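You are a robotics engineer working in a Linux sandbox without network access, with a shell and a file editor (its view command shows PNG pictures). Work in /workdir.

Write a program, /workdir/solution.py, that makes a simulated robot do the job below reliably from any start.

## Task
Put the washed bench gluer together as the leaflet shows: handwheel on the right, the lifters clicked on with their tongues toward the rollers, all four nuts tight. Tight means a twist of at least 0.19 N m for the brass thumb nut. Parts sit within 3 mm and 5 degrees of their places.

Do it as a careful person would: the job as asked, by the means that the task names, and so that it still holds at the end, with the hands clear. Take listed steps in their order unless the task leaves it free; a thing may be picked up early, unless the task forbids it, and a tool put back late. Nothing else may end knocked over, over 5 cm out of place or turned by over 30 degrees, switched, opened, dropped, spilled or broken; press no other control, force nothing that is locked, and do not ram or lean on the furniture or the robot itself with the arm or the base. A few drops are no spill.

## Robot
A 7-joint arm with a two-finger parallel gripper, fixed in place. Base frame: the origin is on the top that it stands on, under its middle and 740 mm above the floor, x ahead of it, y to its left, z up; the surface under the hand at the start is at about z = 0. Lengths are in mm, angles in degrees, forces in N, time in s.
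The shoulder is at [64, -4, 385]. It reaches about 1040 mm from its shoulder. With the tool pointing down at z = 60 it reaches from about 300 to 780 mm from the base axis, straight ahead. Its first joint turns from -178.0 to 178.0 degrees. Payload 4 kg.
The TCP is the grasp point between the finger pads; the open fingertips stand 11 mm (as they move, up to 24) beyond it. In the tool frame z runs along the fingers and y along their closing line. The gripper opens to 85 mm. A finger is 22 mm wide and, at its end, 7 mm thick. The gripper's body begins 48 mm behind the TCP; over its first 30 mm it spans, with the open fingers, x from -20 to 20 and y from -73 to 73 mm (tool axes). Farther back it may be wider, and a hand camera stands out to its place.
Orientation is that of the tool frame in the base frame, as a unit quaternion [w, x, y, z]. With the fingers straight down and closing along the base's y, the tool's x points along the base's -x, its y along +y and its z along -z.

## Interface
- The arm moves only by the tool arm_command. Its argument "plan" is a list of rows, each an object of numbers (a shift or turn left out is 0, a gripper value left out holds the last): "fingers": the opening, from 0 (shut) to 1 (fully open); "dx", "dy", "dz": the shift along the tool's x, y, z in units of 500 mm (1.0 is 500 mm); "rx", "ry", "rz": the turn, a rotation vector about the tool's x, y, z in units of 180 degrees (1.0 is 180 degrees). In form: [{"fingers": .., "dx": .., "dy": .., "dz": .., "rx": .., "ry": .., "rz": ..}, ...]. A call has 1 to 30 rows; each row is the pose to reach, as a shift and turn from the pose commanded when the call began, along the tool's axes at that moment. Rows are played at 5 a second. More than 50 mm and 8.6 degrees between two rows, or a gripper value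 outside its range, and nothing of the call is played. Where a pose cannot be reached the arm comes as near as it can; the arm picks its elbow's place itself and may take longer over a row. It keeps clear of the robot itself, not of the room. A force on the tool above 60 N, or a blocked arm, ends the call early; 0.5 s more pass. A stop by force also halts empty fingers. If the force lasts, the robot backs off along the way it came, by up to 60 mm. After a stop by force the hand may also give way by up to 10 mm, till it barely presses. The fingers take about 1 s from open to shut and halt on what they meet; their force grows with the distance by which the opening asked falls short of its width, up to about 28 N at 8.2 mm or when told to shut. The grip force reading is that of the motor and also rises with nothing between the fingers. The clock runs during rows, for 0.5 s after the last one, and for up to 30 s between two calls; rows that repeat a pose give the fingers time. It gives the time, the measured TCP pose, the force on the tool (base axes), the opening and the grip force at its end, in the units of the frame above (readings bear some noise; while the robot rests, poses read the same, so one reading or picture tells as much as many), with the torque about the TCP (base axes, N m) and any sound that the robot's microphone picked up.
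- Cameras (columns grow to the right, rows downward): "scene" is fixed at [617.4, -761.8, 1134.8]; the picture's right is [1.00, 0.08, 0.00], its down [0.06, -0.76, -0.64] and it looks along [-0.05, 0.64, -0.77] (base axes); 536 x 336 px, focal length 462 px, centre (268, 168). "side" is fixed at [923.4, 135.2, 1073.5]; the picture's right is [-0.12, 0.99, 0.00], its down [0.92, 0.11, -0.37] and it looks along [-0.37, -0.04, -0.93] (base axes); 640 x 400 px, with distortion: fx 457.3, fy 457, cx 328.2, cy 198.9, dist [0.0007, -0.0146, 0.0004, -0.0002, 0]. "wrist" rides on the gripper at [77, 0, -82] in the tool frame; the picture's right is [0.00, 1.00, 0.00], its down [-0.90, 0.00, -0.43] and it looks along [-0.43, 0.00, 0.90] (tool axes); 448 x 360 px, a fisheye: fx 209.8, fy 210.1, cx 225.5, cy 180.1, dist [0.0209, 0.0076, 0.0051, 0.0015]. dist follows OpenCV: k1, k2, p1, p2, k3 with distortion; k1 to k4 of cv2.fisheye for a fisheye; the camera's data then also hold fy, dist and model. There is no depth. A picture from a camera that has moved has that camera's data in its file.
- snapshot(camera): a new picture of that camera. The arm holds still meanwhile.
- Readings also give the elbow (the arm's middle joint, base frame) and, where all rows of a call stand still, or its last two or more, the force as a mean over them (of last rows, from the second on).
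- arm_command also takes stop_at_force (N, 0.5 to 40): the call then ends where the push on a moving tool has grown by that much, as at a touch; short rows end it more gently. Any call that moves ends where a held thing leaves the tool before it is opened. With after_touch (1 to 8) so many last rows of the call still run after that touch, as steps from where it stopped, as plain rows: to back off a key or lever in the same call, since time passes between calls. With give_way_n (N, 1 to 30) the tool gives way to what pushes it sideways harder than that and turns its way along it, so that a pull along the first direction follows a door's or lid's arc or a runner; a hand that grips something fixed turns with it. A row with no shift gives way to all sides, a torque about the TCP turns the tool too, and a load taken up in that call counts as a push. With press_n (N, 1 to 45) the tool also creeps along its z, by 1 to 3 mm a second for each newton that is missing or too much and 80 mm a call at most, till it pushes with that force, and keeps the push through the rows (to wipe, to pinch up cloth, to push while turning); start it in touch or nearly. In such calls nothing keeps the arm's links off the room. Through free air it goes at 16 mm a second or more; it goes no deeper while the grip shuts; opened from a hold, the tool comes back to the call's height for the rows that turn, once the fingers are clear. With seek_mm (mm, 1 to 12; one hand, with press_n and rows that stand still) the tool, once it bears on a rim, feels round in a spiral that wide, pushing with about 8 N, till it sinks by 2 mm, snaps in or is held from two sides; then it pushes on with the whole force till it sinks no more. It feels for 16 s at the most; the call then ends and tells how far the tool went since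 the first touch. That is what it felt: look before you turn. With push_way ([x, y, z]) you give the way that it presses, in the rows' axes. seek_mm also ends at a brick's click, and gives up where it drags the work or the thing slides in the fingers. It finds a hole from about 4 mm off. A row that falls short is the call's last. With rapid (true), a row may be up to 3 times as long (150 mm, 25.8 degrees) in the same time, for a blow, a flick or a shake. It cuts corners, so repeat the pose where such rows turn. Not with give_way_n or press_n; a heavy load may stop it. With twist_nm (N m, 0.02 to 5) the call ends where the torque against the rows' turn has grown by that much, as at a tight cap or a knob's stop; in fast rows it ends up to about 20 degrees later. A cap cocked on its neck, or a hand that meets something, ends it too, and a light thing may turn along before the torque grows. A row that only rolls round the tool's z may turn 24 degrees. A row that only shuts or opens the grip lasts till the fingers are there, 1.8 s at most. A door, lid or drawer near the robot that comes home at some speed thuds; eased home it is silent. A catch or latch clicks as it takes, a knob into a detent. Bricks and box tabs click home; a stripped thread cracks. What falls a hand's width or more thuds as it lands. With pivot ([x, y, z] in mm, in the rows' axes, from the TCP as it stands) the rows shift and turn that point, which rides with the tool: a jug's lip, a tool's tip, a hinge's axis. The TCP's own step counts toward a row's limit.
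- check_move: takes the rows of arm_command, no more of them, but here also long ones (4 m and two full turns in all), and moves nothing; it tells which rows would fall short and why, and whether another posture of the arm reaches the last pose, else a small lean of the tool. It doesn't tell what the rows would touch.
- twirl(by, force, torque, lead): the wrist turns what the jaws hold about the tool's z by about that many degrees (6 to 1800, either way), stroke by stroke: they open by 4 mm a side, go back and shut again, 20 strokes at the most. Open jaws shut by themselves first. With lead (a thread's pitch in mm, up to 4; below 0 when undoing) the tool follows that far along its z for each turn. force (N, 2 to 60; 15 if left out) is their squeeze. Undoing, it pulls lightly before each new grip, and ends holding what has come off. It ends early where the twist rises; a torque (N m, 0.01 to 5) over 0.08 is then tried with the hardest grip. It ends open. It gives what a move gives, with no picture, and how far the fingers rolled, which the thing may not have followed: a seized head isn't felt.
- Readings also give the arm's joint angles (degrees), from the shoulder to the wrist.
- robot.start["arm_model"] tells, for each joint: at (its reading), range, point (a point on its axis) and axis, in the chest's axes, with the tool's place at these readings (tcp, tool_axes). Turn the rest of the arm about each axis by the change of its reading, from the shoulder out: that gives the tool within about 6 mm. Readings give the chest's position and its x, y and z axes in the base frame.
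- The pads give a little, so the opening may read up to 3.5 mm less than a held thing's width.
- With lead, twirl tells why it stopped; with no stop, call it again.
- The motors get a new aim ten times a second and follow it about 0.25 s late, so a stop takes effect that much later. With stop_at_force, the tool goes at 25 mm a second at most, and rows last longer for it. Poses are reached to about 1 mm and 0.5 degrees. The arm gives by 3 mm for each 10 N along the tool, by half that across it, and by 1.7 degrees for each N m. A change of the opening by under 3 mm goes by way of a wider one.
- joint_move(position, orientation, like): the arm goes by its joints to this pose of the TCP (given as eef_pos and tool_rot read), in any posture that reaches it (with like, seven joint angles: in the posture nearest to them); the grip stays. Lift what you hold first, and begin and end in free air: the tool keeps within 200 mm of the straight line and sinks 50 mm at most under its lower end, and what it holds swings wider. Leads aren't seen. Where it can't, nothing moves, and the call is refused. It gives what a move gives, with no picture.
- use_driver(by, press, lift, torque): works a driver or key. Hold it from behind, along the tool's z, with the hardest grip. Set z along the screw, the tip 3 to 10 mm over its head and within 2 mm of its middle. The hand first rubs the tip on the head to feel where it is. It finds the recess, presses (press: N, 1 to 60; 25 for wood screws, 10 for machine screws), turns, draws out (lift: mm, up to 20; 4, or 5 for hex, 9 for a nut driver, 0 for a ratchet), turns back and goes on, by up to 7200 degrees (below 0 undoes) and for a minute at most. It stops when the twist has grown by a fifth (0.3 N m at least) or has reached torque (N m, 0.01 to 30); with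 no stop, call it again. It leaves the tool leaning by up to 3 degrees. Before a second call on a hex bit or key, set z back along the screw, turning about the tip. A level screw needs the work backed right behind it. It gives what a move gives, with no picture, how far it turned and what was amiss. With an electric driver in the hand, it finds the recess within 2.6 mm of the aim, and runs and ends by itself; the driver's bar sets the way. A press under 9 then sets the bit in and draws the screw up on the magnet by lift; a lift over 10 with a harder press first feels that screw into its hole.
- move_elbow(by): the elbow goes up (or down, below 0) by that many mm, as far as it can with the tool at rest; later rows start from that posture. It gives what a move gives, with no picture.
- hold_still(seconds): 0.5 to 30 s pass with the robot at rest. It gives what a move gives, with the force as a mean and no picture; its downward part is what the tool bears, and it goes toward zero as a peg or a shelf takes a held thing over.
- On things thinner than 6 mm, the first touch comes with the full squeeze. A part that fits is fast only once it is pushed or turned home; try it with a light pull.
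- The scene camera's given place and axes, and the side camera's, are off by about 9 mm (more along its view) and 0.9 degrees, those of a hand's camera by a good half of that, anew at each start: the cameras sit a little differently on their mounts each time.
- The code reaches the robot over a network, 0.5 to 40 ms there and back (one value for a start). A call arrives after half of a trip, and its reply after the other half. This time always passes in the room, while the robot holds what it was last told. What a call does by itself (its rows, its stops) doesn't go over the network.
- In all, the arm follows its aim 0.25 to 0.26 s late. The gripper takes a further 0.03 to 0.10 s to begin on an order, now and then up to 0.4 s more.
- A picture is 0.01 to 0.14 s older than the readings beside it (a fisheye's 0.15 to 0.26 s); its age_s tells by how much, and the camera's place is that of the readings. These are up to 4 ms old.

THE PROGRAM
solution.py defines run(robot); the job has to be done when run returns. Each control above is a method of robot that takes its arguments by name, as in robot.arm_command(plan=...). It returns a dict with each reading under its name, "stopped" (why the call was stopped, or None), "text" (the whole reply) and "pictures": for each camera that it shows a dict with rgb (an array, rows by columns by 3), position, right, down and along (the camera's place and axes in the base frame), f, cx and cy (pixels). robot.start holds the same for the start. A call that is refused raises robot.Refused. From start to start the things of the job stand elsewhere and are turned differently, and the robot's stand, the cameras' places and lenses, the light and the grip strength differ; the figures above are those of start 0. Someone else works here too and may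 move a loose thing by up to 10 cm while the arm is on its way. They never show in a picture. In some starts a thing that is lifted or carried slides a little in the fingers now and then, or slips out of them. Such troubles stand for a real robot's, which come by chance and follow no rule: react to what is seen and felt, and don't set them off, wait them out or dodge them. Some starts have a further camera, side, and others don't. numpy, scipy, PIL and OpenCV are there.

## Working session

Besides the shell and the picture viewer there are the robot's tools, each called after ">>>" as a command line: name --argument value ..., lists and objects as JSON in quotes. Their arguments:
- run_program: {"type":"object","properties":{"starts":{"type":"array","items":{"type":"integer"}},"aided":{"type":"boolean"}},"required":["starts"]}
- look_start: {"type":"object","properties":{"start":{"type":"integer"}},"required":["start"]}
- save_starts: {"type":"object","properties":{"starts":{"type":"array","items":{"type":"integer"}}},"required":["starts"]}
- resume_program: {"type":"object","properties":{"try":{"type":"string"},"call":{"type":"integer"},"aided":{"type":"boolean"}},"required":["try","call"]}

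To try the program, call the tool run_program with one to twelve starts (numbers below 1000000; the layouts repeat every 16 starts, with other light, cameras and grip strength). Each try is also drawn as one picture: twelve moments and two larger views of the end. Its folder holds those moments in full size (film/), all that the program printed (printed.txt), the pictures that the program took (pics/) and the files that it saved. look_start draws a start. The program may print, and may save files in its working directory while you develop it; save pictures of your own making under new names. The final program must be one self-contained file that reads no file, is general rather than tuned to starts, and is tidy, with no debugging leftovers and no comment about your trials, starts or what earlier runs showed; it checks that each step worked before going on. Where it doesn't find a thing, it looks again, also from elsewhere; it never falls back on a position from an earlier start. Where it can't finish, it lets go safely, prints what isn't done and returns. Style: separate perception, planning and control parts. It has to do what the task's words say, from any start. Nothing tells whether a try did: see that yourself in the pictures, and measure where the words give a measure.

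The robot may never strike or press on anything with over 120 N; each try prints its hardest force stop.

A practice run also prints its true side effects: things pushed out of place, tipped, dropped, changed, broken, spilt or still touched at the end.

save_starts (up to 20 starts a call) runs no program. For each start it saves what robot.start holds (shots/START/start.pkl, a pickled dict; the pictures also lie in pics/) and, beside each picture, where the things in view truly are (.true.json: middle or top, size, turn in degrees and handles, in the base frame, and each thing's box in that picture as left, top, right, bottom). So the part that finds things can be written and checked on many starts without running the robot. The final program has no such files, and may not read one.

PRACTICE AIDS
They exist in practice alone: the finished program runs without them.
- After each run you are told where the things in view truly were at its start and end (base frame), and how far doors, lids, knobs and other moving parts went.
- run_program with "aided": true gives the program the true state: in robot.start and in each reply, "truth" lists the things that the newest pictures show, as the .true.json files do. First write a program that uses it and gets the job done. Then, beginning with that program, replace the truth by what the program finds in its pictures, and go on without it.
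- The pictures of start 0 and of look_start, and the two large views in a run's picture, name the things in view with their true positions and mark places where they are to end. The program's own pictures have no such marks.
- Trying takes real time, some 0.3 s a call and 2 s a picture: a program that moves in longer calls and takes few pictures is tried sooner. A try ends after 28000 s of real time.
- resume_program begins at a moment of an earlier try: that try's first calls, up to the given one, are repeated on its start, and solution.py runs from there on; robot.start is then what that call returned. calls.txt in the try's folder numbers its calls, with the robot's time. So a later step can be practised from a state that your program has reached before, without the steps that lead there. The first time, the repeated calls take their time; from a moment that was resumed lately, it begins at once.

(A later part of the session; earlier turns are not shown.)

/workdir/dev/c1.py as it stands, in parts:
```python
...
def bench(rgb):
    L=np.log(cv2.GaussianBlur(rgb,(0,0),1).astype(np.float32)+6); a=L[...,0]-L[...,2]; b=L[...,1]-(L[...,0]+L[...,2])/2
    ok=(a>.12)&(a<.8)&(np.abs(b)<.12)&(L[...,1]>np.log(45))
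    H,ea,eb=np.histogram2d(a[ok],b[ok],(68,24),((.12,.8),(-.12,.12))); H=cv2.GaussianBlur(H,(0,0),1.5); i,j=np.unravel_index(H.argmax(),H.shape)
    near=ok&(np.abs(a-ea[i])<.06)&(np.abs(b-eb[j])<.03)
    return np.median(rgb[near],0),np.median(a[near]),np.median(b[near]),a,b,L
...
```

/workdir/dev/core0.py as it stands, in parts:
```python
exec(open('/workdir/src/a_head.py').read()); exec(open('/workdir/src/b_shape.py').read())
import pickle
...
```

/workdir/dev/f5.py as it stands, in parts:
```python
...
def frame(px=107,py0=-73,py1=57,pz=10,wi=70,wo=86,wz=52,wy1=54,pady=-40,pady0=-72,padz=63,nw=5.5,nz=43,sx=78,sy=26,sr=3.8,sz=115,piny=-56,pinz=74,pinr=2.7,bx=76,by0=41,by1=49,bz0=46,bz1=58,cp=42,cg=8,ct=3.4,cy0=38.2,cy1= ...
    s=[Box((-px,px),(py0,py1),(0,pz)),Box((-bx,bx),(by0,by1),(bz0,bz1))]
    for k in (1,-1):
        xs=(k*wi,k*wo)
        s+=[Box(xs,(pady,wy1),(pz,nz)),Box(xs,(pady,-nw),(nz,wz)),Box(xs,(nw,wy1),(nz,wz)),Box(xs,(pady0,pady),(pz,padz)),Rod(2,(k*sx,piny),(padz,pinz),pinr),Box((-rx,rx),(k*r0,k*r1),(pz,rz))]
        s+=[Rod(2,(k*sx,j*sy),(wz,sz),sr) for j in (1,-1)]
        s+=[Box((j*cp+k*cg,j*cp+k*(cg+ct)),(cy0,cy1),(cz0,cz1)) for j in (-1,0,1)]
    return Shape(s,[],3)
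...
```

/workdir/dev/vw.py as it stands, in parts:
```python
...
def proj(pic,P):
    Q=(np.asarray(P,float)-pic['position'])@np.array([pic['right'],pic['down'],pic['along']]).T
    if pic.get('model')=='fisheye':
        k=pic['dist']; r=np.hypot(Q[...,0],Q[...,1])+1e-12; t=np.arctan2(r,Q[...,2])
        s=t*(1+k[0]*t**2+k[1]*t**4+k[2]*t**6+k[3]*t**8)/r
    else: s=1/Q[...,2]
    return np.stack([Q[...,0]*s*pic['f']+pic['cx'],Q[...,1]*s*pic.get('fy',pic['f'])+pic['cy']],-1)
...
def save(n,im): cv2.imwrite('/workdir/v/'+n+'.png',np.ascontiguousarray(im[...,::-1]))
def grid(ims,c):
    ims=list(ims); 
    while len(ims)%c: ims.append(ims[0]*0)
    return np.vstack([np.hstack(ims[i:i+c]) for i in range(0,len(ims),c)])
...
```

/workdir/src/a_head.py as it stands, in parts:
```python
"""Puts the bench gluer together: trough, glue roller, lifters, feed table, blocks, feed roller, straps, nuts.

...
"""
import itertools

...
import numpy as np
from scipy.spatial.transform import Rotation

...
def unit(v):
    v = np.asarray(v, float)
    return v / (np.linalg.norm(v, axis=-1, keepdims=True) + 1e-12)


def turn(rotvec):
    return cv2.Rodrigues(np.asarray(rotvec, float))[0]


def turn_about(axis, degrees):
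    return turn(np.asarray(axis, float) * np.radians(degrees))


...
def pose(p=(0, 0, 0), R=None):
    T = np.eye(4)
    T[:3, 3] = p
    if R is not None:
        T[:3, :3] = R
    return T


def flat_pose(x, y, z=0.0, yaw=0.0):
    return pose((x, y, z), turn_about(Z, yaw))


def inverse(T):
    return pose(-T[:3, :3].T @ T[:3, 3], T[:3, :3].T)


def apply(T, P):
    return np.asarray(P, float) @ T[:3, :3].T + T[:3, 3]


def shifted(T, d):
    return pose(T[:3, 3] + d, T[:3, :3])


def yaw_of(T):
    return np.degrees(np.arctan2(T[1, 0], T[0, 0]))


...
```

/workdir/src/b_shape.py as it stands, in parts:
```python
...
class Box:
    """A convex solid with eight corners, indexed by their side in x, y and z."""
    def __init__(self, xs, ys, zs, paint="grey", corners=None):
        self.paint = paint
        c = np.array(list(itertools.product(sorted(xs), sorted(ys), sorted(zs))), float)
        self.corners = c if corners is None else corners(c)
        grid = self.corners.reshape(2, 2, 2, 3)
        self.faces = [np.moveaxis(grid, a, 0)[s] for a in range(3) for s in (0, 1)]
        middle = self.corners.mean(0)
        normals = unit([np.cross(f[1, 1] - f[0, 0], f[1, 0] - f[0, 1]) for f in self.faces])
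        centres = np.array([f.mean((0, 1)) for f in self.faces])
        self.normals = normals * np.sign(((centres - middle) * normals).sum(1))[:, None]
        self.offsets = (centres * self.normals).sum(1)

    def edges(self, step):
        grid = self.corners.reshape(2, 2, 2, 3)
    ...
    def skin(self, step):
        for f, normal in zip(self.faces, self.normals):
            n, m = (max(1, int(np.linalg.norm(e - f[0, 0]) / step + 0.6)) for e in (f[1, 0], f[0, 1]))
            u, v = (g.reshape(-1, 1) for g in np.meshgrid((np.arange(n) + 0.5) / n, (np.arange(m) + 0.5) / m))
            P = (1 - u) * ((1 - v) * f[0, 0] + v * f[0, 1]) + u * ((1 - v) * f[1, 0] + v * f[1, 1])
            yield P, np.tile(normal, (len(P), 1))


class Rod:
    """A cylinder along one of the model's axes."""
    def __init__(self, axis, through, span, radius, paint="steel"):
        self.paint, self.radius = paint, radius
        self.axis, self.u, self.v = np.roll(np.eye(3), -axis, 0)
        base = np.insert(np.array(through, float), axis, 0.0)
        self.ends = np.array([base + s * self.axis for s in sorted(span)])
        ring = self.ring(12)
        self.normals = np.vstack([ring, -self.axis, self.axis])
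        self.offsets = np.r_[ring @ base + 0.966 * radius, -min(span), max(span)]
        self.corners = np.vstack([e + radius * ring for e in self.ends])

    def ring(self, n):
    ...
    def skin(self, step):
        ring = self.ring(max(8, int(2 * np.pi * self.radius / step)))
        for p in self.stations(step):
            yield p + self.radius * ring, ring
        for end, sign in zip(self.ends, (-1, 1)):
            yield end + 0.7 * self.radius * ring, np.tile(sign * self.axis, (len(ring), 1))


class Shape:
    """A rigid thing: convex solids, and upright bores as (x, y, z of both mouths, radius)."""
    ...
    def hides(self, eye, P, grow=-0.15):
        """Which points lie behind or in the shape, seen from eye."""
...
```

```bash
cd /workdir; cat > src/c_parts.py <<'EOF'

def frame_shape():
    """Origin on the bench under the rollers' axis; x to the right, y to the back."""
    solids = [Box((-107, 107), (-73.2, 57.3), (0, 10.4)), Box((-75, 75), (41, 49), (42.5, 57.8))]
    for k in (1, -1):
        wall = (70 * k, 85.8 * k)
        solids += [Box(wall, (-40.2, 53.8), (10.4, 43)), Box(wall, (-40.2, -5.5), (43, 52)),
                   Box(wall, (5.5, 53.8), (43, 52)), Box(wall, (-71.8, -40.2), (10.4, 63)),
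                   Rod(2, (78 * k, -56), (63, 72), 2.9), Box((-60, 60), (29.3 * k, 32.2 * k), (10.4, 16.5))]
        solids += [Rod(2, (78 * k, y), (52, 115), 3.8) for y in (-26, 26)]
        solids += [Box((x + 7.9 * k, x + 11.4 * k), (38.3, 51.5), (43, 62)) for x in (-42, 0, 42)]
    return Shape(solids, step=3.5)


def leaflet_shape():
    def sheet(foot):
        return Box((-215, 215), (0, 1), (0, 265), "paper",
                   lambda c: c + np.where(c[:, 2:] > 0, 55, foot) * Y)
    return Shape([sheet(-96), sheet(96)], step=9.0)


def trough_shape():
    walls = [Box((-67.6, 67.6), (28 * k, 26.3 * k), (2.5, 27.6)) for k in (1, -1)]
    ends = [Box((67.6 * k, 65.9 * k), (-26.3, 26.3), (2.5, 27.6)) for k in (1, -1)]
    return Shape([Box((-67.6, 67.6), (-28, 28), (0, 2.5))] + walls + ends)


def roller_shape(radius, collar, shaft, paint, wheel=()):
    return Shape([Rod(0, (0, 0), (-59.6, 59.6), radius, paint), Rod(0, (0, 0), (-68.4, 68.4), collar),
                  Rod(0, (0, 0), (-89.5, 89.5), shaft), *wheel])


def lifter_shape():
    def taper(c):
        c[:, 2] = np.where(c[:, 1] < -20, np.where(c[:, 2] > 18, 18.8, 18.0), c[:, 2])
        return c
    legs = [Box((-7, 7), (4 * k, 10 * k), (0, 10.5), "white") for k in (1, -1)]
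    return Shape([Box((-7, 7), (-10, 10), (10.5, 24), "white"), *legs,
                  Box((-5, 5), (-31, -10), (14, 21.3), "white", taper)], step=1.5)


def table_shape():
    fences = [Box((44.7 * k, 51.2 * k), (-16, 25.5), (5.3, 18.8), "white") for k in (1, -1)]
    plate = [Box((-86.8, 86.8), (-16, 14.8), (0, 5.3), "white"), Box((-61.8, 61.8), (14.8, 38.8), (0, 5.3), "white")]
    return Shape(plate + fences, [(x, 0, (0, 5.3), 3.4) for x in (-78, 78)])


def block_shape():
    halves = [Box((-7.9, 7.9), (4.2 * k, 34.8 * k), (25, 34), "blue") for k in (1, -1)]
    return Shape([Box((-7.9, 7.9), (-34.8, 34.8), (0, 25), "blue"), *halves],
                 [(0, y, (0, 34), 4.5) for y in (-26, 26)], 2.0)


def strap_shape():
    return Shape([Box((-7.9, 7.9), (-34.9, 34.9), (0, 11.9), "black")],
                 [(0, y, (0, 11.9), 4.5) for y in (-26, 26)], 2.0)


def nut_shape():
    return Shape([Rod(2, (0, 0), (0, 12), 12.1, "brass")], [(0, 0, (0, 12), 4.3)], 2.0)


def rest_shape(inner, outer, half, height, bar, bar_height):
    cheeks = [Box((inner * k, outer * k), (-half, half), (0, height), "wood") for k in (1, -1)]
    return Shape(cheeks + [Box((-inner, inner), (-bar, bar), (0, bar_height), "wood")])


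def fingertip(opening):
    """How far the fingertips stand beyond the TCP; they swing forward as they shut."""
    return np.sqrt(57.5 ** 2 - (opening / 2 - 5.5) ** 2) - 33.0


def hand_solids(opening):
    """The gripper and its camera in the tool frame."""
    tip, half = fingertip(opening), opening / 2
    solids = []
    for k in (1, -1):
        def lean(c):
            back = c[:, 2] < tip - 60
            c[back, 1] = k * np.where(np.abs(c[back, 1]) > half + 10, 66 + 0.07 * opening, 5)
            return c
        solids += [Box((-11, 11), (k * half, k * (half + 7.5)), (tip - 38, tip)),
                   Box((-7.5, 7.5), (k * (half + 7.5), k * (half + 14.5)), (tip - 44, tip - 6)),
                   Box((-15, 15), (k * half, k * (half + 17)), (tip - 46, tip - 38)),
                   Box((-19.5, 19.5), (k * half, k * (half + 34)), (-72, tip - 44), corners=lean),
                   Box((-19.5, 19.5), (0, k * (66 + 0.09 * opening)), (-100, -72))]
    return solids + [Box((-32, 32), (-30, 30), (-85, -50)), Box((-58, 40), (-44, 44), (-135, -80)),
                     Box((40, 103), (-17, 17), (-135, -84)), Box((-48, 48), (-48, 48), (-300, -135))]


@functools.lru_cache(maxsize=None)
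def _hand_shape(opening):
    return Shape(hand_solids(opening), step=8.0)


def hand_shape(opening):
    return _hand_shape(int(round(opening)))


class Grip:
    """Two opposite faces to hold: the closing axis, and the box between the faces."""

    def __init__(self, axis, low, high, cost=0.0, shifts=(0,)):
        self.axis, self.cost, self.shifts = np.eye(3)[axis], cost, shifts
        self.centre, self.half = np.add(low, high) / 2, np.subtract(high, low) / 2
        self.width = 2 * self.half[axis]


class Kind:
    """A sort of thing: its shape and paint, the turns that leave it the same, how it may lie and be held."""

    def __init__(self, name, shape, paint, count=1, twins=(), spin=None, heights=(0.0,), falls=(), grips=()):
        self.name, self.shape, self.paint, self.count = name, shape, paint, count
        self.spin, self.heights, self.grips = spin, heights, grips
        self.middle = (shape.low + shape.high) / 2 if spin is None else (shape.low + shape.high) / 2 * Z
        self.twins = [np.eye(4)] + [self.turned(axis, 180) for axis in twins]
        self.falls = [self.lying(self.turned(axis, angle)) for axis, angle in falls]

    def turned(self, axis, degrees):
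        return pose(self.middle, turn_about(axis, degrees)) @ pose(-self.middle)

    def lying(self, T):
        return shifted(T, -apply(T, self.shape.corners)[:, 2].min() * Z)


FRAME = Kind("frame", frame_shape(), "grey")
LEAFLET = Kind("leaflet", leaflet_shape(), "paper")
ROLLER_REST = Kind("roller rest", rest_shape(70, 86, 54, 28, 7, 10), "wood", twins=[Z])
TABLE_REST = Kind("feed table rest", rest_shape(30, 40, 38, 12, 5, 6), "wood", twins=[Z])
TROUGH = Kind("glue trough", trough_shape(), "grey", twins=[Z], falls=[(X, 90), (X, 180)],
              grips=[Grip(1, (-60, -28, 0), (60, 28, 28), 0, (0, -20, 20))])
GLUE_ROLLER = Kind("glue roller", roller_shape(20, 8, 4.9, "brass", [Rod(0, (0, 0), (89, 101), 20.2, "black")]),
                   "brass", spin=X, heights=(25.0, 20.0), grips=[Grip(1, (-55, -20, -20), (59, 20, 20))])
LIFTER = Kind("sheet lifter", lifter_shape(), "white", 3, falls=[(Y, 90), (Y, -90), (Y, 180), (X, -90)],
              grips=[Grip(0, (-7, -10, 0), (7, 10, 24)), Grip(1, (-5, -31, 12), (5, 10, 24), 6)])
TABLE = Kind("feed table", table_shape(), "white", heights=(12.0, 0.0), falls=[(Y, 180)],
             grips=[Grip(1, (-40, -16, 0), (40, 39, 5.3))]
             + [Grip(0, (x - 3, -16, 5.3), (x + 3, 25.5, 19), 2) for x in (-48, 48)])
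BLOCK = Kind("bearing block", block_shape(), "blue", 2, twins=[Z], falls=[(Y, 90), (Y, 180), (X, 90)],
             grips=[Grip(0, (-8, -35, 0), (8, 35, 34), 0, (0, -18, 18)), Grip(1, (-8, -35, 0), (8, 35, 34), 2)])
FEED_ROLLER = Kind("feed roller", roller_shape(12, 7, 4, "red"), "red", twins=[Z], spin=X, heights=(24.0, 12.0),
                   grips=[Grip(1, (-59, -12, -12), (59, 12, 12))])
STRAP = Kind("top strap", strap_shape(), "black", 2, twins=[Z, X, Y], falls=[(Y, 90)],
             grips=[Grip(0, (-8, -35, 0), (8, 35, 12), 0, (0, -18, 18)), Grip(1, (-8, -35, 0), (8, 35, 12), 2)])
NUT = Kind("thumb nut", nut_shape(), "brass", 4, twins=[X], spin=Z, falls=[(X, 90)],
           grips=[Grip(1, (-9, -12.3, 0), (9, 12.3, 12))])
PARTS = (TROUGH, GLUE_ROLLER, LIFTER, TABLE, BLOCK, FEED_ROLLER, STRAP, NUT)
STAND = Kind("robot stand", Shape([Box((-128, 128), (-128, 228), (0, 102)),
                                   Rod(2, (-70, 175), (102, 900), 45), Rod(2, (60, 0), (102, 440), 55)], step=9.0), "")


class Thing:
    """One thing of a kind, at a pose in the base frame."""

    def __init__(self, kind, T, score=1.0):
        self.kind, self.T, self.score = kind, T, score
        self.shape = kind.shape

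    @property
    def middle(self):
        return apply(self.T, self.kind.middle)

EOF
sed -i 's/^import itertools/import functools\nimport itertools/; s/^from scipy.spatial.transform/from scipy.spatial import cKDTree\nfrom scipy.spatial.transform/' src/a_head.py
cat > src/d_percep.py <<'EOF'

# ================================================================== perception

CAMERA_MOUNT = pose((77, 0, -82), turn_about(Y, -25.55) @ turn_about(Z, 90))


def ramp(x, low, high):
    return np.clip((x - low) / (high - low), 0, 1)


def paint_maps(rgb):
    """How much each pixel looks like each paint, judged against the brown of the bench."""
    log = np.log(cv2.GaussianBlur(rgb, (0, 0), 0.7) + 6)
    warm, green, light = log[..., 0] - log[..., 2], log[..., 1] - (log[..., 0] + log[..., 2]) / 2, log[..., 1]
    brown = (warm > 0.12) & (warm < 0.7) & (np.abs(green) < 0.1) & (light > np.log(45))
    if brown.sum() > 500:
        counts, edges = np.histogram(warm[brown], 58, (0.12, 0.7))
        brown &= np.abs(warm - edges[np.convolve(counts, np.hanning(11), "same").argmax()]) < 0.07
        warm, green = warm - np.median(warm[brown]), green - np.median(green[brown])
        light = light - np.percentile(light[brown], 65)
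    else:
        warm, green, light = warm - 0.33, green - 0.02, light - np.log(130)
    blue = ramp(-warm, 0.6, 0.8) * ramp(green, 0.25, 0.15)
    grey = ramp(-warm, 0.09, 0.18) * (1 - blue) * ramp(np.abs(green), 0.18, 0.1)
    glint = ramp(rgb[..., :2].min(2), 225, 245)
    return {"blue": blue, "grey": grey, "steel": grey,
            "bench": ramp(np.abs(warm), 0.2, 0.1) * ramp(np.abs(green), 0.1, 0.05),
            "black": grey * ramp(light, -0.3, -0.65),
            "white": grey * ramp(light, -0.65, -0.3),
            "paper": grey * ramp(light, 0.05, 0.35),
            "brass": np.maximum(ramp(warm, 0.25, 0.45) * ramp(green, 0.02, 0.08), 0.6 * glint),
            "red": ramp(warm, 0.2, 0.4) * ramp(green, -0.08, -0.18),
            "wood": ramp(warm, 0.06, 0.16) * ramp(warm, 0.7, 0.5) * ramp(green, -0.08, -0.03)}


def sample(image, uv, how=cv2.INTER_LINEAR):
    uv = np.asarray(uv, np.float32)
    if uv.ndim == 2:
        return sample(image, uv[None], how)[0] if len(uv) else np.zeros((0,) + image.shape[2:])
    return cv2.remap(image, uv[..., 0], uv[..., 1], how)


class View:
    """A picture and its camera.  A picture from the hand also knows the tool's pose and opening."""

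    def __init__(self, picture, opening=None):
        self.rgb = picture["rgb"].astype(np.float32)
        u, _, vt = np.linalg.svd(np.array([picture[k] for k in ("right", "down", "along")]).T)
        self.given = pose(picture["position"], u @ vt)
        self.focus = np.array([picture["f"], picture.get("fy", picture["f"])])
        self.centre = np.array([picture["cx"], picture["cy"]])
        self.fisheye = picture.get("model") == "fisheye"
        self.dist = np.array(picture.get("dist", np.zeros(5)), float)
        self.opening = opening
        self.correct(np.eye(4), np.zeros(3), 7)

    def correct(self, mount, offset, margin=3):
        """Applies the mount's error (camera frame) and the readings' offset (base frame)."""
        self.pose = shifted(self.given, offset) @ mount
        self.eye = self.pose[:3, 3]
        self.tool = shifted(self.given, offset) @ inverse(CAMERA_MOUNT)
        self.clear = np.zeros(self.rgb.shape[:2], np.float32)
        self.clear[4:-4, 4:-4] = 1
        if self.fisheye:
            v, u = np.indices(self.clear.shape)
            self.clear[np.hypot(u - self.centre[0], v - self.centre[1]) > 1.07 * self.focus[0]] = 0
        if self.opening is not None:
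            self.clear *= 1 - self.silhouette(hand_shape(self.opening).solids[:-2], self.tool, margin)

    @functools.cached_property
    def paints(self):
        return paint_maps(self.rgb)

    def project(self, P):
        Q = (P - self.pose[:3, 3]) @ self.pose[:3, :3]
        k = self.dist
        if self.fisheye:
            r = np.hypot(Q[..., 0], Q[..., 1]) + 1e-9
            a = np.minimum(np.arctan2(r, Q[..., 2]), 1.45)
            scale = a * np.polyval([k[3], k[2], k[1], k[0], 1], a * a) / r
        else:
            depth = np.maximum(Q[..., 2], 1.0)
            scale = np.polyval([k[4], k[1], k[0], 1], np.minimum((Q[..., :2] ** 2).sum(-1) / depth ** 2, 1.0)) / depth
        return Q[..., :2] * scale[..., None] * self.focus + self.centre

    def silhouette(self, solids, T, margin):
        mask = np.zeros(self.rgb.shape[:2], np.uint8)
        for solid in solids:
            uv = np.clip(self.project(apply(T, solid.wire)), -3000, 3000)
            cv2.fillConvexPoly(mask, cv2.convexHull(uv.round().astype(np.int32)), 1)
        return cv2.dilate(mask, np.ones((2 * margin + 1,) * 2, np.uint8))

    def sees(self, P, blockers=()):
        """Which points are in the picture and hidden neither by the hand nor by the given things."""
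        seen = sample(self.clear, self.project(P)) > 0.99
        for thing in blockers:
            back = inverse(thing.T)
            eye, Q = apply(back, self.eye), apply(back, P)
            ray = unit(Q - eye)
            near = seen & (np.linalg.norm(eye - (ray @ eye)[:, None] * ray, axis=1) < thing.shape.radius + 1)
            if near.any():
                seen[near] = ~thing.shape.hides(eye, Q[near], -0.1)
        return seen


def visible_edges(shape, T, view, blockers):
    """The shape's edge points that the view shows, their directions, and a weight that is low where edges crowd."""
    eye = apply(inverse(T), view.eye)
    P, along = shape.edges(eye)
    keep = ~shape.hides(eye, P)
    keep[keep] = view.sees(apply(T, P[keep]), blockers)
    P, along = P[keep], along[keep]
    uv = view.project(apply(T, P))
    step = view.project(apply(T, P + 0.1 * along)) - uv
    t = unit(step)
    weight = np.minimum(np.linalg.norm(step, axis=1) * 10 * shape.step / 2.5, 1.0)
    i, j = cKDTree(uv).query_pairs(3.5, output_type="ndarray").T
    across = np.abs((uv[i] - uv[j])[:, 0] * t[i, 1] - (uv[i] - uv[j])[:, 1] * t[i, 0])
    close = (across > 0.5) & (across < 2.2) & (np.abs((t[i] * t[j]).sum(1)) > 0.95)
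    weight[np.union1d(i[close], j[close])] *= 0.2
    return P, along, weight


def measure_edges(view, W, along, reach):
    """Looks across each edge point for a step in colour: the picture's normal, the offset and the contrast."""
    uv = view.project(W)
    t = unit(view.project(W + 0.1 * along) - uv)
    n = np.c_[-t[:, 1], t[:, 0]]
    s = np.arange(-reach - 1.25, reach + 1.26, 0.25)
    lines = uv[:, None] + s[:, None] * n[:, None]
    profile = sum(sample(view.rgb, lines + k * t[:, None], cv2.INTER_CUBIC) for k in (-1, 0, 1)) / 3
    step, s = np.linalg.norm(profile[:, 6:] - profile[:, :-6], axis=2), s[3:-3]
    peak = (step[:, 1:-1] >= step[:, 2:]) & (step[:, 1:-1] > step[:, :-2])
    merit = np.where(peak, np.sqrt(step[:, 1:-1]) * np.exp(-(s[1:-1] / reach) ** 2), 0)
    rows, i = np.arange(len(W)), merit.argmax(1) + 1
    a, b, c = step[rows, i - 1], step[rows, i], step[rows, i + 1]
    offset = s[i] + np.clip(0.125 * (a - c) / np.minimum(a - 2 * b + c, -1e-6), -0.2, 0.2)
    contrast = np.where(merit.max(1) > 0, b / (np.linalg.norm(profile[rows, i + 3], axis=1) + 60), 0)
    return n, offset, contrast


def fit_pose(shape, T, views, slack, blockers=(), reaches=(4, 3, 2, 1.5), axes=np.eye(3), pivot=None, mount=None):
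    """Moves the shape till its edges lie on those in the pictures.

    slack: how far it may be off along (mm) and about (degrees) the given axes.
    With mount, the hand camera's mounting error is fitted too, and returned with the pose.
    """
    pivot = (shape.low + shape.high) / 2 if pivot is None else pivot
    spread = np.r_[slack[:3], np.radians(slack[3:]), [6.0] * 3, [np.radians(1.0)] * 3]
    size = 6 if mount is None else 12
    prior, moved = 1 / np.maximum(spread[:size], 1e-6) ** 2, np.zeros(size)
    for round_, reach in enumerate(reaches):
        if round_ % 2 == 0:
            edges = [visible_edges(shape, T, view, blockers) for view in views]
        centre, rows = apply(T, pivot), []
        for view, (P, along, weight) in zip(views, edges):
            if len(P) < 5:
                continue
            W = apply(T, P)
            n, offset, contrast = measure_edges(view, W, along @ T[:3, :3].T, reach)
            uv = view.project(W)
            g = np.stack([((view.project(W + 0.01 * e) - uv) * n).sum(1) * 100 for e in np.eye(3)], 1)
            R = view.pose[:3, :3]
            rows.append(np.c_[g @ axes, np.cross(W - centre, g) @ axes, -g @ R, -np.cross(W - view.eye, g) @ R,
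                              offset, weight * ramp(contrast, 0.03, 0.14)])
        if not rows:
            break
        rows = np.vstack(rows)
        J, offset, weight, x = rows[:, :size], rows[:, 12], rows[:, 13], np.zeros(size)
        for i in range(5):
            w = weight / (1 + ((offset - J @ x) / (reach * (0.25 if i else 1.0))) ** 2)
            x = np.linalg.solve(J.T @ (J * w[:, None]) + np.diag(prior), J.T @ (w * offset) - prior * moved)
        moved += x
        T = pose(centre + axes @ x[:3], turn(axes @ x[3:6])) @ pose(-centre) @ T
        if mount is not None:
            change = pose(x[6:9], turn(x[9:]))
            mount = mount @ change
            for view in views:
                view.pose = view.pose @ change
                view.eye = view.pose[:3, 3]
    return T if mount is None else (T, mount)


def evidence(shape, T, views, blockers=()):
    """The share of the shape's visible edges that the pictures show, the share of its skin in the right paint,
    and the share of it that the best view shows at all."""
    found = total = painted = skin = shown = 0.0
    for view in views:
        P, along, weight = visible_edges(shape, T, view, blockers)
        if len(P) < 5:
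            continue
        _, offset, contrast = measure_edges(view, apply(T, P), along @ T[:3, :3].T, 2.0)
        found += (weight * ramp(contrast, 0.04, 0.1) * ramp(np.abs(offset), 1.3, 0.6)).sum()
        total += weight.sum()
        eye = apply(inverse(T), view.eye)
        facing = (unit(eye - shape.skin) * shape.skin_normals).sum(1)
        front = np.flatnonzero(facing > 0.15)
        front = front[~shape.hides(eye, shape.skin[front])]
        seen = front[view.sees(apply(T, shape.skin[front]), blockers)]
        shown = max(shown, facing[seen].sum() / (facing[front].sum() + 1e-9))
        area = facing / ((shape.skin - eye) ** 2).sum(1)
        for paint in set(shape.paint[seen]):
            i = seen[shape.paint[seen] == paint]
            painted += area[i] @ sample(view.paints[paint], view.project(apply(T, shape.skin[i])))
            skin += area[i].sum()
    return found / (total + 3.0), painted / (skin + 1e-12), shown


class Chart:
    """The bench seen from straight above: the views' paints, laid on level planes and averaged."""

    def __init__(self, views, centre, half, cell, blockers=()):
        self.views, self.cell, self.layers = views, cell, {}
        self.grid = np.stack(np.meshgrid(*[c + np.arange(-half, half + cell / 2, cell) for c in centre[:2]]), -1)
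        self.clear = [v.clear * np.prod([1 - v.silhouette(b.shape.solids, b.T, 0) for b in blockers], 0)
                      for v in views]

    def layer(self, paint, z):
        if (paint, z) not in self.layers:
            P = np.dstack([self.grid, np.full(self.grid.shape[:2], z)])
            total, weight = 0.0, 1e-3
            for view, clear in zip(self.views, self.clear):
                uv, off = view.project(P), view.eye - P
                span = np.linalg.norm(off, axis=-1)
                w = sample(clear.astype(np.float32), uv) * (view.focus[0] / span) ** 2 * (off[..., 2] / span) ** 2
                total, weight = total + w * sample(view.paints[paint], uv), weight + w
            self.layers[paint, z] = (total / weight).astype(np.float32)
        return self.layers[paint, z]

    def best_places(self, paint, stencil, yaws, count, apart, least):
        """The level poses at which a stencil (points with weights) answers best to a paint."""
        P, weights = stencil
        r = int(np.linalg.norm(P[:, :2], axis=1).max() / self.cell) + 1
        answers = []
        for yaw in yaws:
            ij = ((P @ turn_about(Z, yaw).T)[:, :2] / self.cell).round().astype(int) + r
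            answer = 0.0
            for z in np.unique(P[:, 2]):
                kernel, on = np.zeros((2 * r + 1,) * 2, np.float32), P[:, 2] == z
                np.add.at(kernel, (ij[on, 1], ij[on, 0]), weights[on])
                answer = answer + cv2.filter2D(self.layer(paint, z), -1, kernel, borderType=cv2.BORDER_CONSTANT)
            answers.append(answer)
        answers = np.array(answers)
        best, places = answers.max(0), []
        while len(places) < count and best.max() > least:
            i, j = np.unravel_index(best.argmax(), best.shape)
            places.append((flat_pose(*self.grid[i, j], 0, yaws[answers[:, i, j].argmax()]), float(best[i, j])))
            best[np.linalg.norm(self.grid - self.grid[i, j], axis=-1) < apart] = -1
        return places


def outline_stencil(kind, lie, cell, rim):
    """Points with positive weight over the thing's footprint and with negative weight just around it."""
    painted = Shape([s for s in kind.shape.solids if s.paint == kind.paint], step=50.0)
    corners = apply(lie, painted.corners)
    low, high = corners.min(0), corners.max(0)
    step = 0.7 * cell
    x, y = np.meshgrid(*[np.arange(low[i] - rim - step / 2, high[i] + rim + step, step) for i in (0, 1)])
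    P = np.c_[x.ravel(), y.ravel(), np.full(x.size, round(0.4 * low[2] + 0.6 * min(high[2], 40)))]
    back = inverse(lie)
    inside = painted.hides(apply(back, 1e5 * Z), apply(back, P - 100 * Z), 0.0)
    gap = cv2.distanceTransform((~inside).reshape(x.shape).astype(np.uint8), cv2.DIST_L2, 3).ravel() * step
    around = (gap > cell) & (gap <= rim + cell)
    weights = inside / inside.sum() - 0.8 * around / around.sum()
    return P[weights != 0], weights[weights != 0]


def leaflet_stencil():
    heights = np.array([25.0, 90.0, 170.0, 240.0])
    def sheet(xs, zs):
        return np.array([(x, -96 + z * 151 / 265, z) for x in xs for z in zs])
    on = sheet(np.linspace(-200, 200, 21), heights)
    off = np.vstack([sheet((-250, -235, 235, 250), heights), sheet(np.linspace(-200, 200, 9), (290.0,)),
                     [(x, -115, 0) for x in np.linspace(-200, 200, 9)]])
    return np.vstack([on, off]), np.r_[np.full(len(on), 1 / len(on)), np.full(len(off), -0.8 / len(off))]


LEVEL = np.array([8.0, 8.0, 0.0, 0.0, 0.0, 10.0])


def guess_frames(views, centre, half):
    """Rough level poses of the frame, the likeliest first; each may be turned by half a turn."""
    stencil = outline_stencil(FRAME, np.eye(4), 6.0, 40.0)
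    return Chart(views, centre, half, 6.0).best_places("grey", stencil, np.arange(0, 180, 5.0), 4, 120, 0.25)


def guess_leaflet(views, centre, half):
    places = Chart(views, centre, half, 10.0).best_places("paper", leaflet_stencil(), np.arange(0, 360, 6.0), 1, 1, 0.2)
    return places[0] if places else (None, 0.0)

EOF
python3 - <<'EOF'
s=open('/workdir/src/b_shape.py').read()
s=s.replace("""        self.offsets = (centres * self.normals).sum(1)
""","""        self.offsets = (centres * self.normals).sum(1)
        self.wire = np.vstack([self.corners] + [P for P, _ in self.edges(25.0)])
""")
s=s.replace("""        self.corners = np.vstack([e + radius * ring for e in self.ends])
""","""        self.corners = self.wire = np.vstack([e + radius * ring for e in self.ends])
""")
open('/workdir/src/b_shape.py','w').write(s)
EOF
cat > dev/core.py <<'EOF'
import glob, pickle, json, time, sys, os
os.environ['OMP_NUM_THREADS']='1'; os.environ['OPENBLAS_NUM_THREADS']='1'
for _f in sorted(glob.glob('/workdir/src/*.py')): exec(compile(open(_f).read(),_f,'exec'))
np.set_printoptions(suppress=True,precision=2,linewidth=170)
from vw import save, grid
def draw(view,things,scale=1.0,color=(255,40,0),im=None):
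    if im is None: im=cv2.resize(view.rgb.astype(np.uint8),None,fx=scale,fy=scale,interpolation=cv2.INTER_CUBIC)
    for t in things:
        P,_,w=visible_edges(t.shape,t.T,view,())
        for u in (view.project(apply(t.T,P))+.5)*scale-.5: cv2.circle(im,tuple((u*8).round().astype(int)),4,color,-1,cv2.LINE_AA,3)
    return im
def truths(s):
    seen={}
    for f in glob.glob(f'/workdir/shots/{s}/pics/*.true.json'):
        for t in json.load(open(f))['things']: seen[(t['name'],tuple(t['centre']))]=t
    return list(seen.values())
EOF
cat > dev/t1.py <<'EOF'
from core import *
ims=[]
for s in range(16):
    d=pickle.load(open(f'/workdir/shots/{s}/start.pkl','rb')); t0=time.time()
    for cams in (('scene','wrist'),('scene','wrist','side')):
        V=[View(d['pictures'][c],85 if c=='wrist' else None) for c in cams]
        F=guess_frames(V,(300,0),800); L,ls=guess_leaflet(V,F[0][0][:3,3],500)
        tl=[t for t in truths(s) if t['name']=='leaflet']
        print(s,[(T[:2,3].round().tolist(),round(yaw_of(T)),round(sc,2)) for T,sc in F[:2]],L[:2,3],round(yaw_of(L)),round(ls,2),[(t['centre'],t['yaw']) for t in tl],round(time.time()-t0,1))
        if len(cams)==2: ims.append(draw(V[0],[Thing(FRAME,F[0][0]),Thing(LEAFLET,L)],.72))
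save('a',grid(ims,4))
EOF
cd dev; python3 t1.py
```

```text
0 [([478.0, 196.0], 45, 0.87), ([1030.0, 550.0], 90, 0.63)] [318. 416.] 54 0.71 [([316.0, 422.0, 133.0], 53.0)] 0.9
0 [([484.0, 202.0], 45, 0.88), ([82.0, -656.0], 45, 0.66)] [324. 432.] 54 0.74 [([316.0, 422.0, 133.0], 53.0)] 1.9
1 [([358.0, 322.0], 0, 0.73), ([526.0, 28.0], 90, 0.66)] [398.  42.] 180 0.8 [] 0.8
1 [([364.0, 316.0], 0, 0.78), ([-2.0, 100.0], 175, 0.6)] [384.  26.] 180 0.79 [] 1.6
2 [([418.0, 322.0], 0, 0.89), ([-224.0, 568.0], 90, 0.61)] [408.  32.] -168 0.76 [([417.0, 30.0, 133.0], -171.0)] 0.7
2 [([412.0, 322.0], 0, 0.87), ([-2.0, 130.0], 175, 0.61)] [422.  42.] -174 0.67 [([417.0, 30.0, 133.0], -171.0)] 1.4
3 [([448.0, -146.0], 135, 0.88), ([460.0, -728.0], 0, 0.63)] [ 308. -396.] 156 0.63 [([310.0, -388.0, 133.0], 147.0)] 0.7
3 [([448.0, -146.0], 135, 0.86), ([52.0, 628.0], 135, 0.63)] [ 308. -386.] 150 0.64 [([310.0, -388.0, 133.0], 147.0)] 1.6
4 [([484.0, 190.0], 45, 0.86), ([790.0, 748.0], 0, 0.64)] [334. 430.] 36 0.78 [] 0.7
4 [([484.0, 190.0], 45, 0.86), ([1030.0, 544.0], 90, 0.63)] [344. 430.] 36 0.8 [] 1.7
5 [([490.0, 202.0], 45, 0.84), ([34.0, -32.0], 15, 0.68)] [310. 602.] 180 0.58 [([341.0, 437.0, 133.0], 43.0)] 0.9
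5 [([490.0, 196.0], 45, 0.82), ([1024.0, 544.0], 130, 0.64)] [270. 516.] -138 0.53 [([341.0, 437.0, 133.0], 43.0)] 1.8
6 [([424.0, 316.0], 0, 0.8), ([-170.0, 574.0], 90, 0.6)] [474.  56.] 174 0.64 [([463.0, 48.0, 133.0], 173.0)] 0.8
6 [([418.0, 322.0], 0, 0.8), ([-8.0, 124.0], 175, 0.63)] [478.  52.] 174 0.6 [([463.0, 48.0, 133.0], 173.0)] 1.5
7 [([496.0, 184.0], 45, 0.84), ([-2.0, -38.0], 0, 0.7)] [176. 334.] 162 0.54 [([247.0, 366.0, 133.0], 51.0)] 0.7
7 [([490.0, 184.0], 45, 0.87), ([-14.0, -38.0], 0, 0.7)] [250. 354.] 48 0.6 [([247.0, 366.0, 133.0], 51.0)] 1.5
8 [([418.0, 328.0], 0, 0.8), ([532.0, 64.0], 100, 0.64)] [398.  48.] -174 0.85 [] 0.7
8 [([406.0, 328.0], 0, 0.87), ([742.0, -194.0], 70, 0.61)] [386.  38.] -168 0.76 [] 1.5
9 [([406.0, 334.0], 0, 0.79), ([34.0, 70.0], 90, 0.63)] [536.  84.] 180 0.79 [] 0.9
9 [([406.0, 322.0], 0, 0.86), ([832.0, -398.0], 65, 0.62)] [526.  62.] 180 0.84 [] 1.9
10 [([406.0, 322.0], 0, 0.89), ([-290.0, 544.0], 90, 0.6)] [326.  42.] -174 0.63 [([364.0, 44.0, 133.0], -178.0)] 0.8
10 [([406.0, 328.0], 0, 0.87), ([-290.0, 544.0], 90, 0.6)] [356.  58.] 180 0.62 [([364.0, 44.0, 133.0], -178.0)] 1.9
11 [([424.0, 274.0], 0, 0.83), ([-206.0, 514.0], 90, 0.62)] [404. -16.] -174 0.85 [] 0.7
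11 [([400.0, 274.0], 0, 0.82), ([-416.0, -296.0], 90, 0.69)] [380. -16.] -174 0.85 [] 1.6
12 [([424.0, 316.0], 0, 0.87), ([1030.0, 694.0], 90, 0.71)] [554. 106.] -174 0.8 [([534.0, 99.0, 133.0], -172.0)] 0.9
12 [([418.0, 322.0], 0, 0.87), ([-224.0, 556.0], 90, 0.73)] [538. 102.] -174 0.8 [([534.0, 99.0, 133.0], -172.0)] 1.9
13 [([406.0, 316.0], 0, 0.84), ([826.0, 694.0], 90, 0.69)] [466.  36.] -174 0.67 [] 0.9
13 [([406.0, 322.0], 0, 0.77), ([-422.0, 70.0], 75, 0.69)] [486.  32.] -174 0.71 [] 1.8
14 [([310.0, -410.0], 90, 0.89), ([16.0, 22.0], 130, 0.63)] [  10. -460.] 90 0.72 [] 0.9
14 [([316.0, -410.0], 90, 0.88), ([40.0, -32.0], 85, 0.56)] [  36. -430.] 90 0.63 [] 1.8
15 [([418.0, 118.0], 45, 0.85), ([742.0, 748.0], 0, 0.66)] [258. 348.] 54 0.77 [] 0.9
15 [([418.0, 112.0], 45, 0.81), ([52.0, -746.0], 175, 0.66)] [258. 332.] 60 0.82 [] 1.6
```

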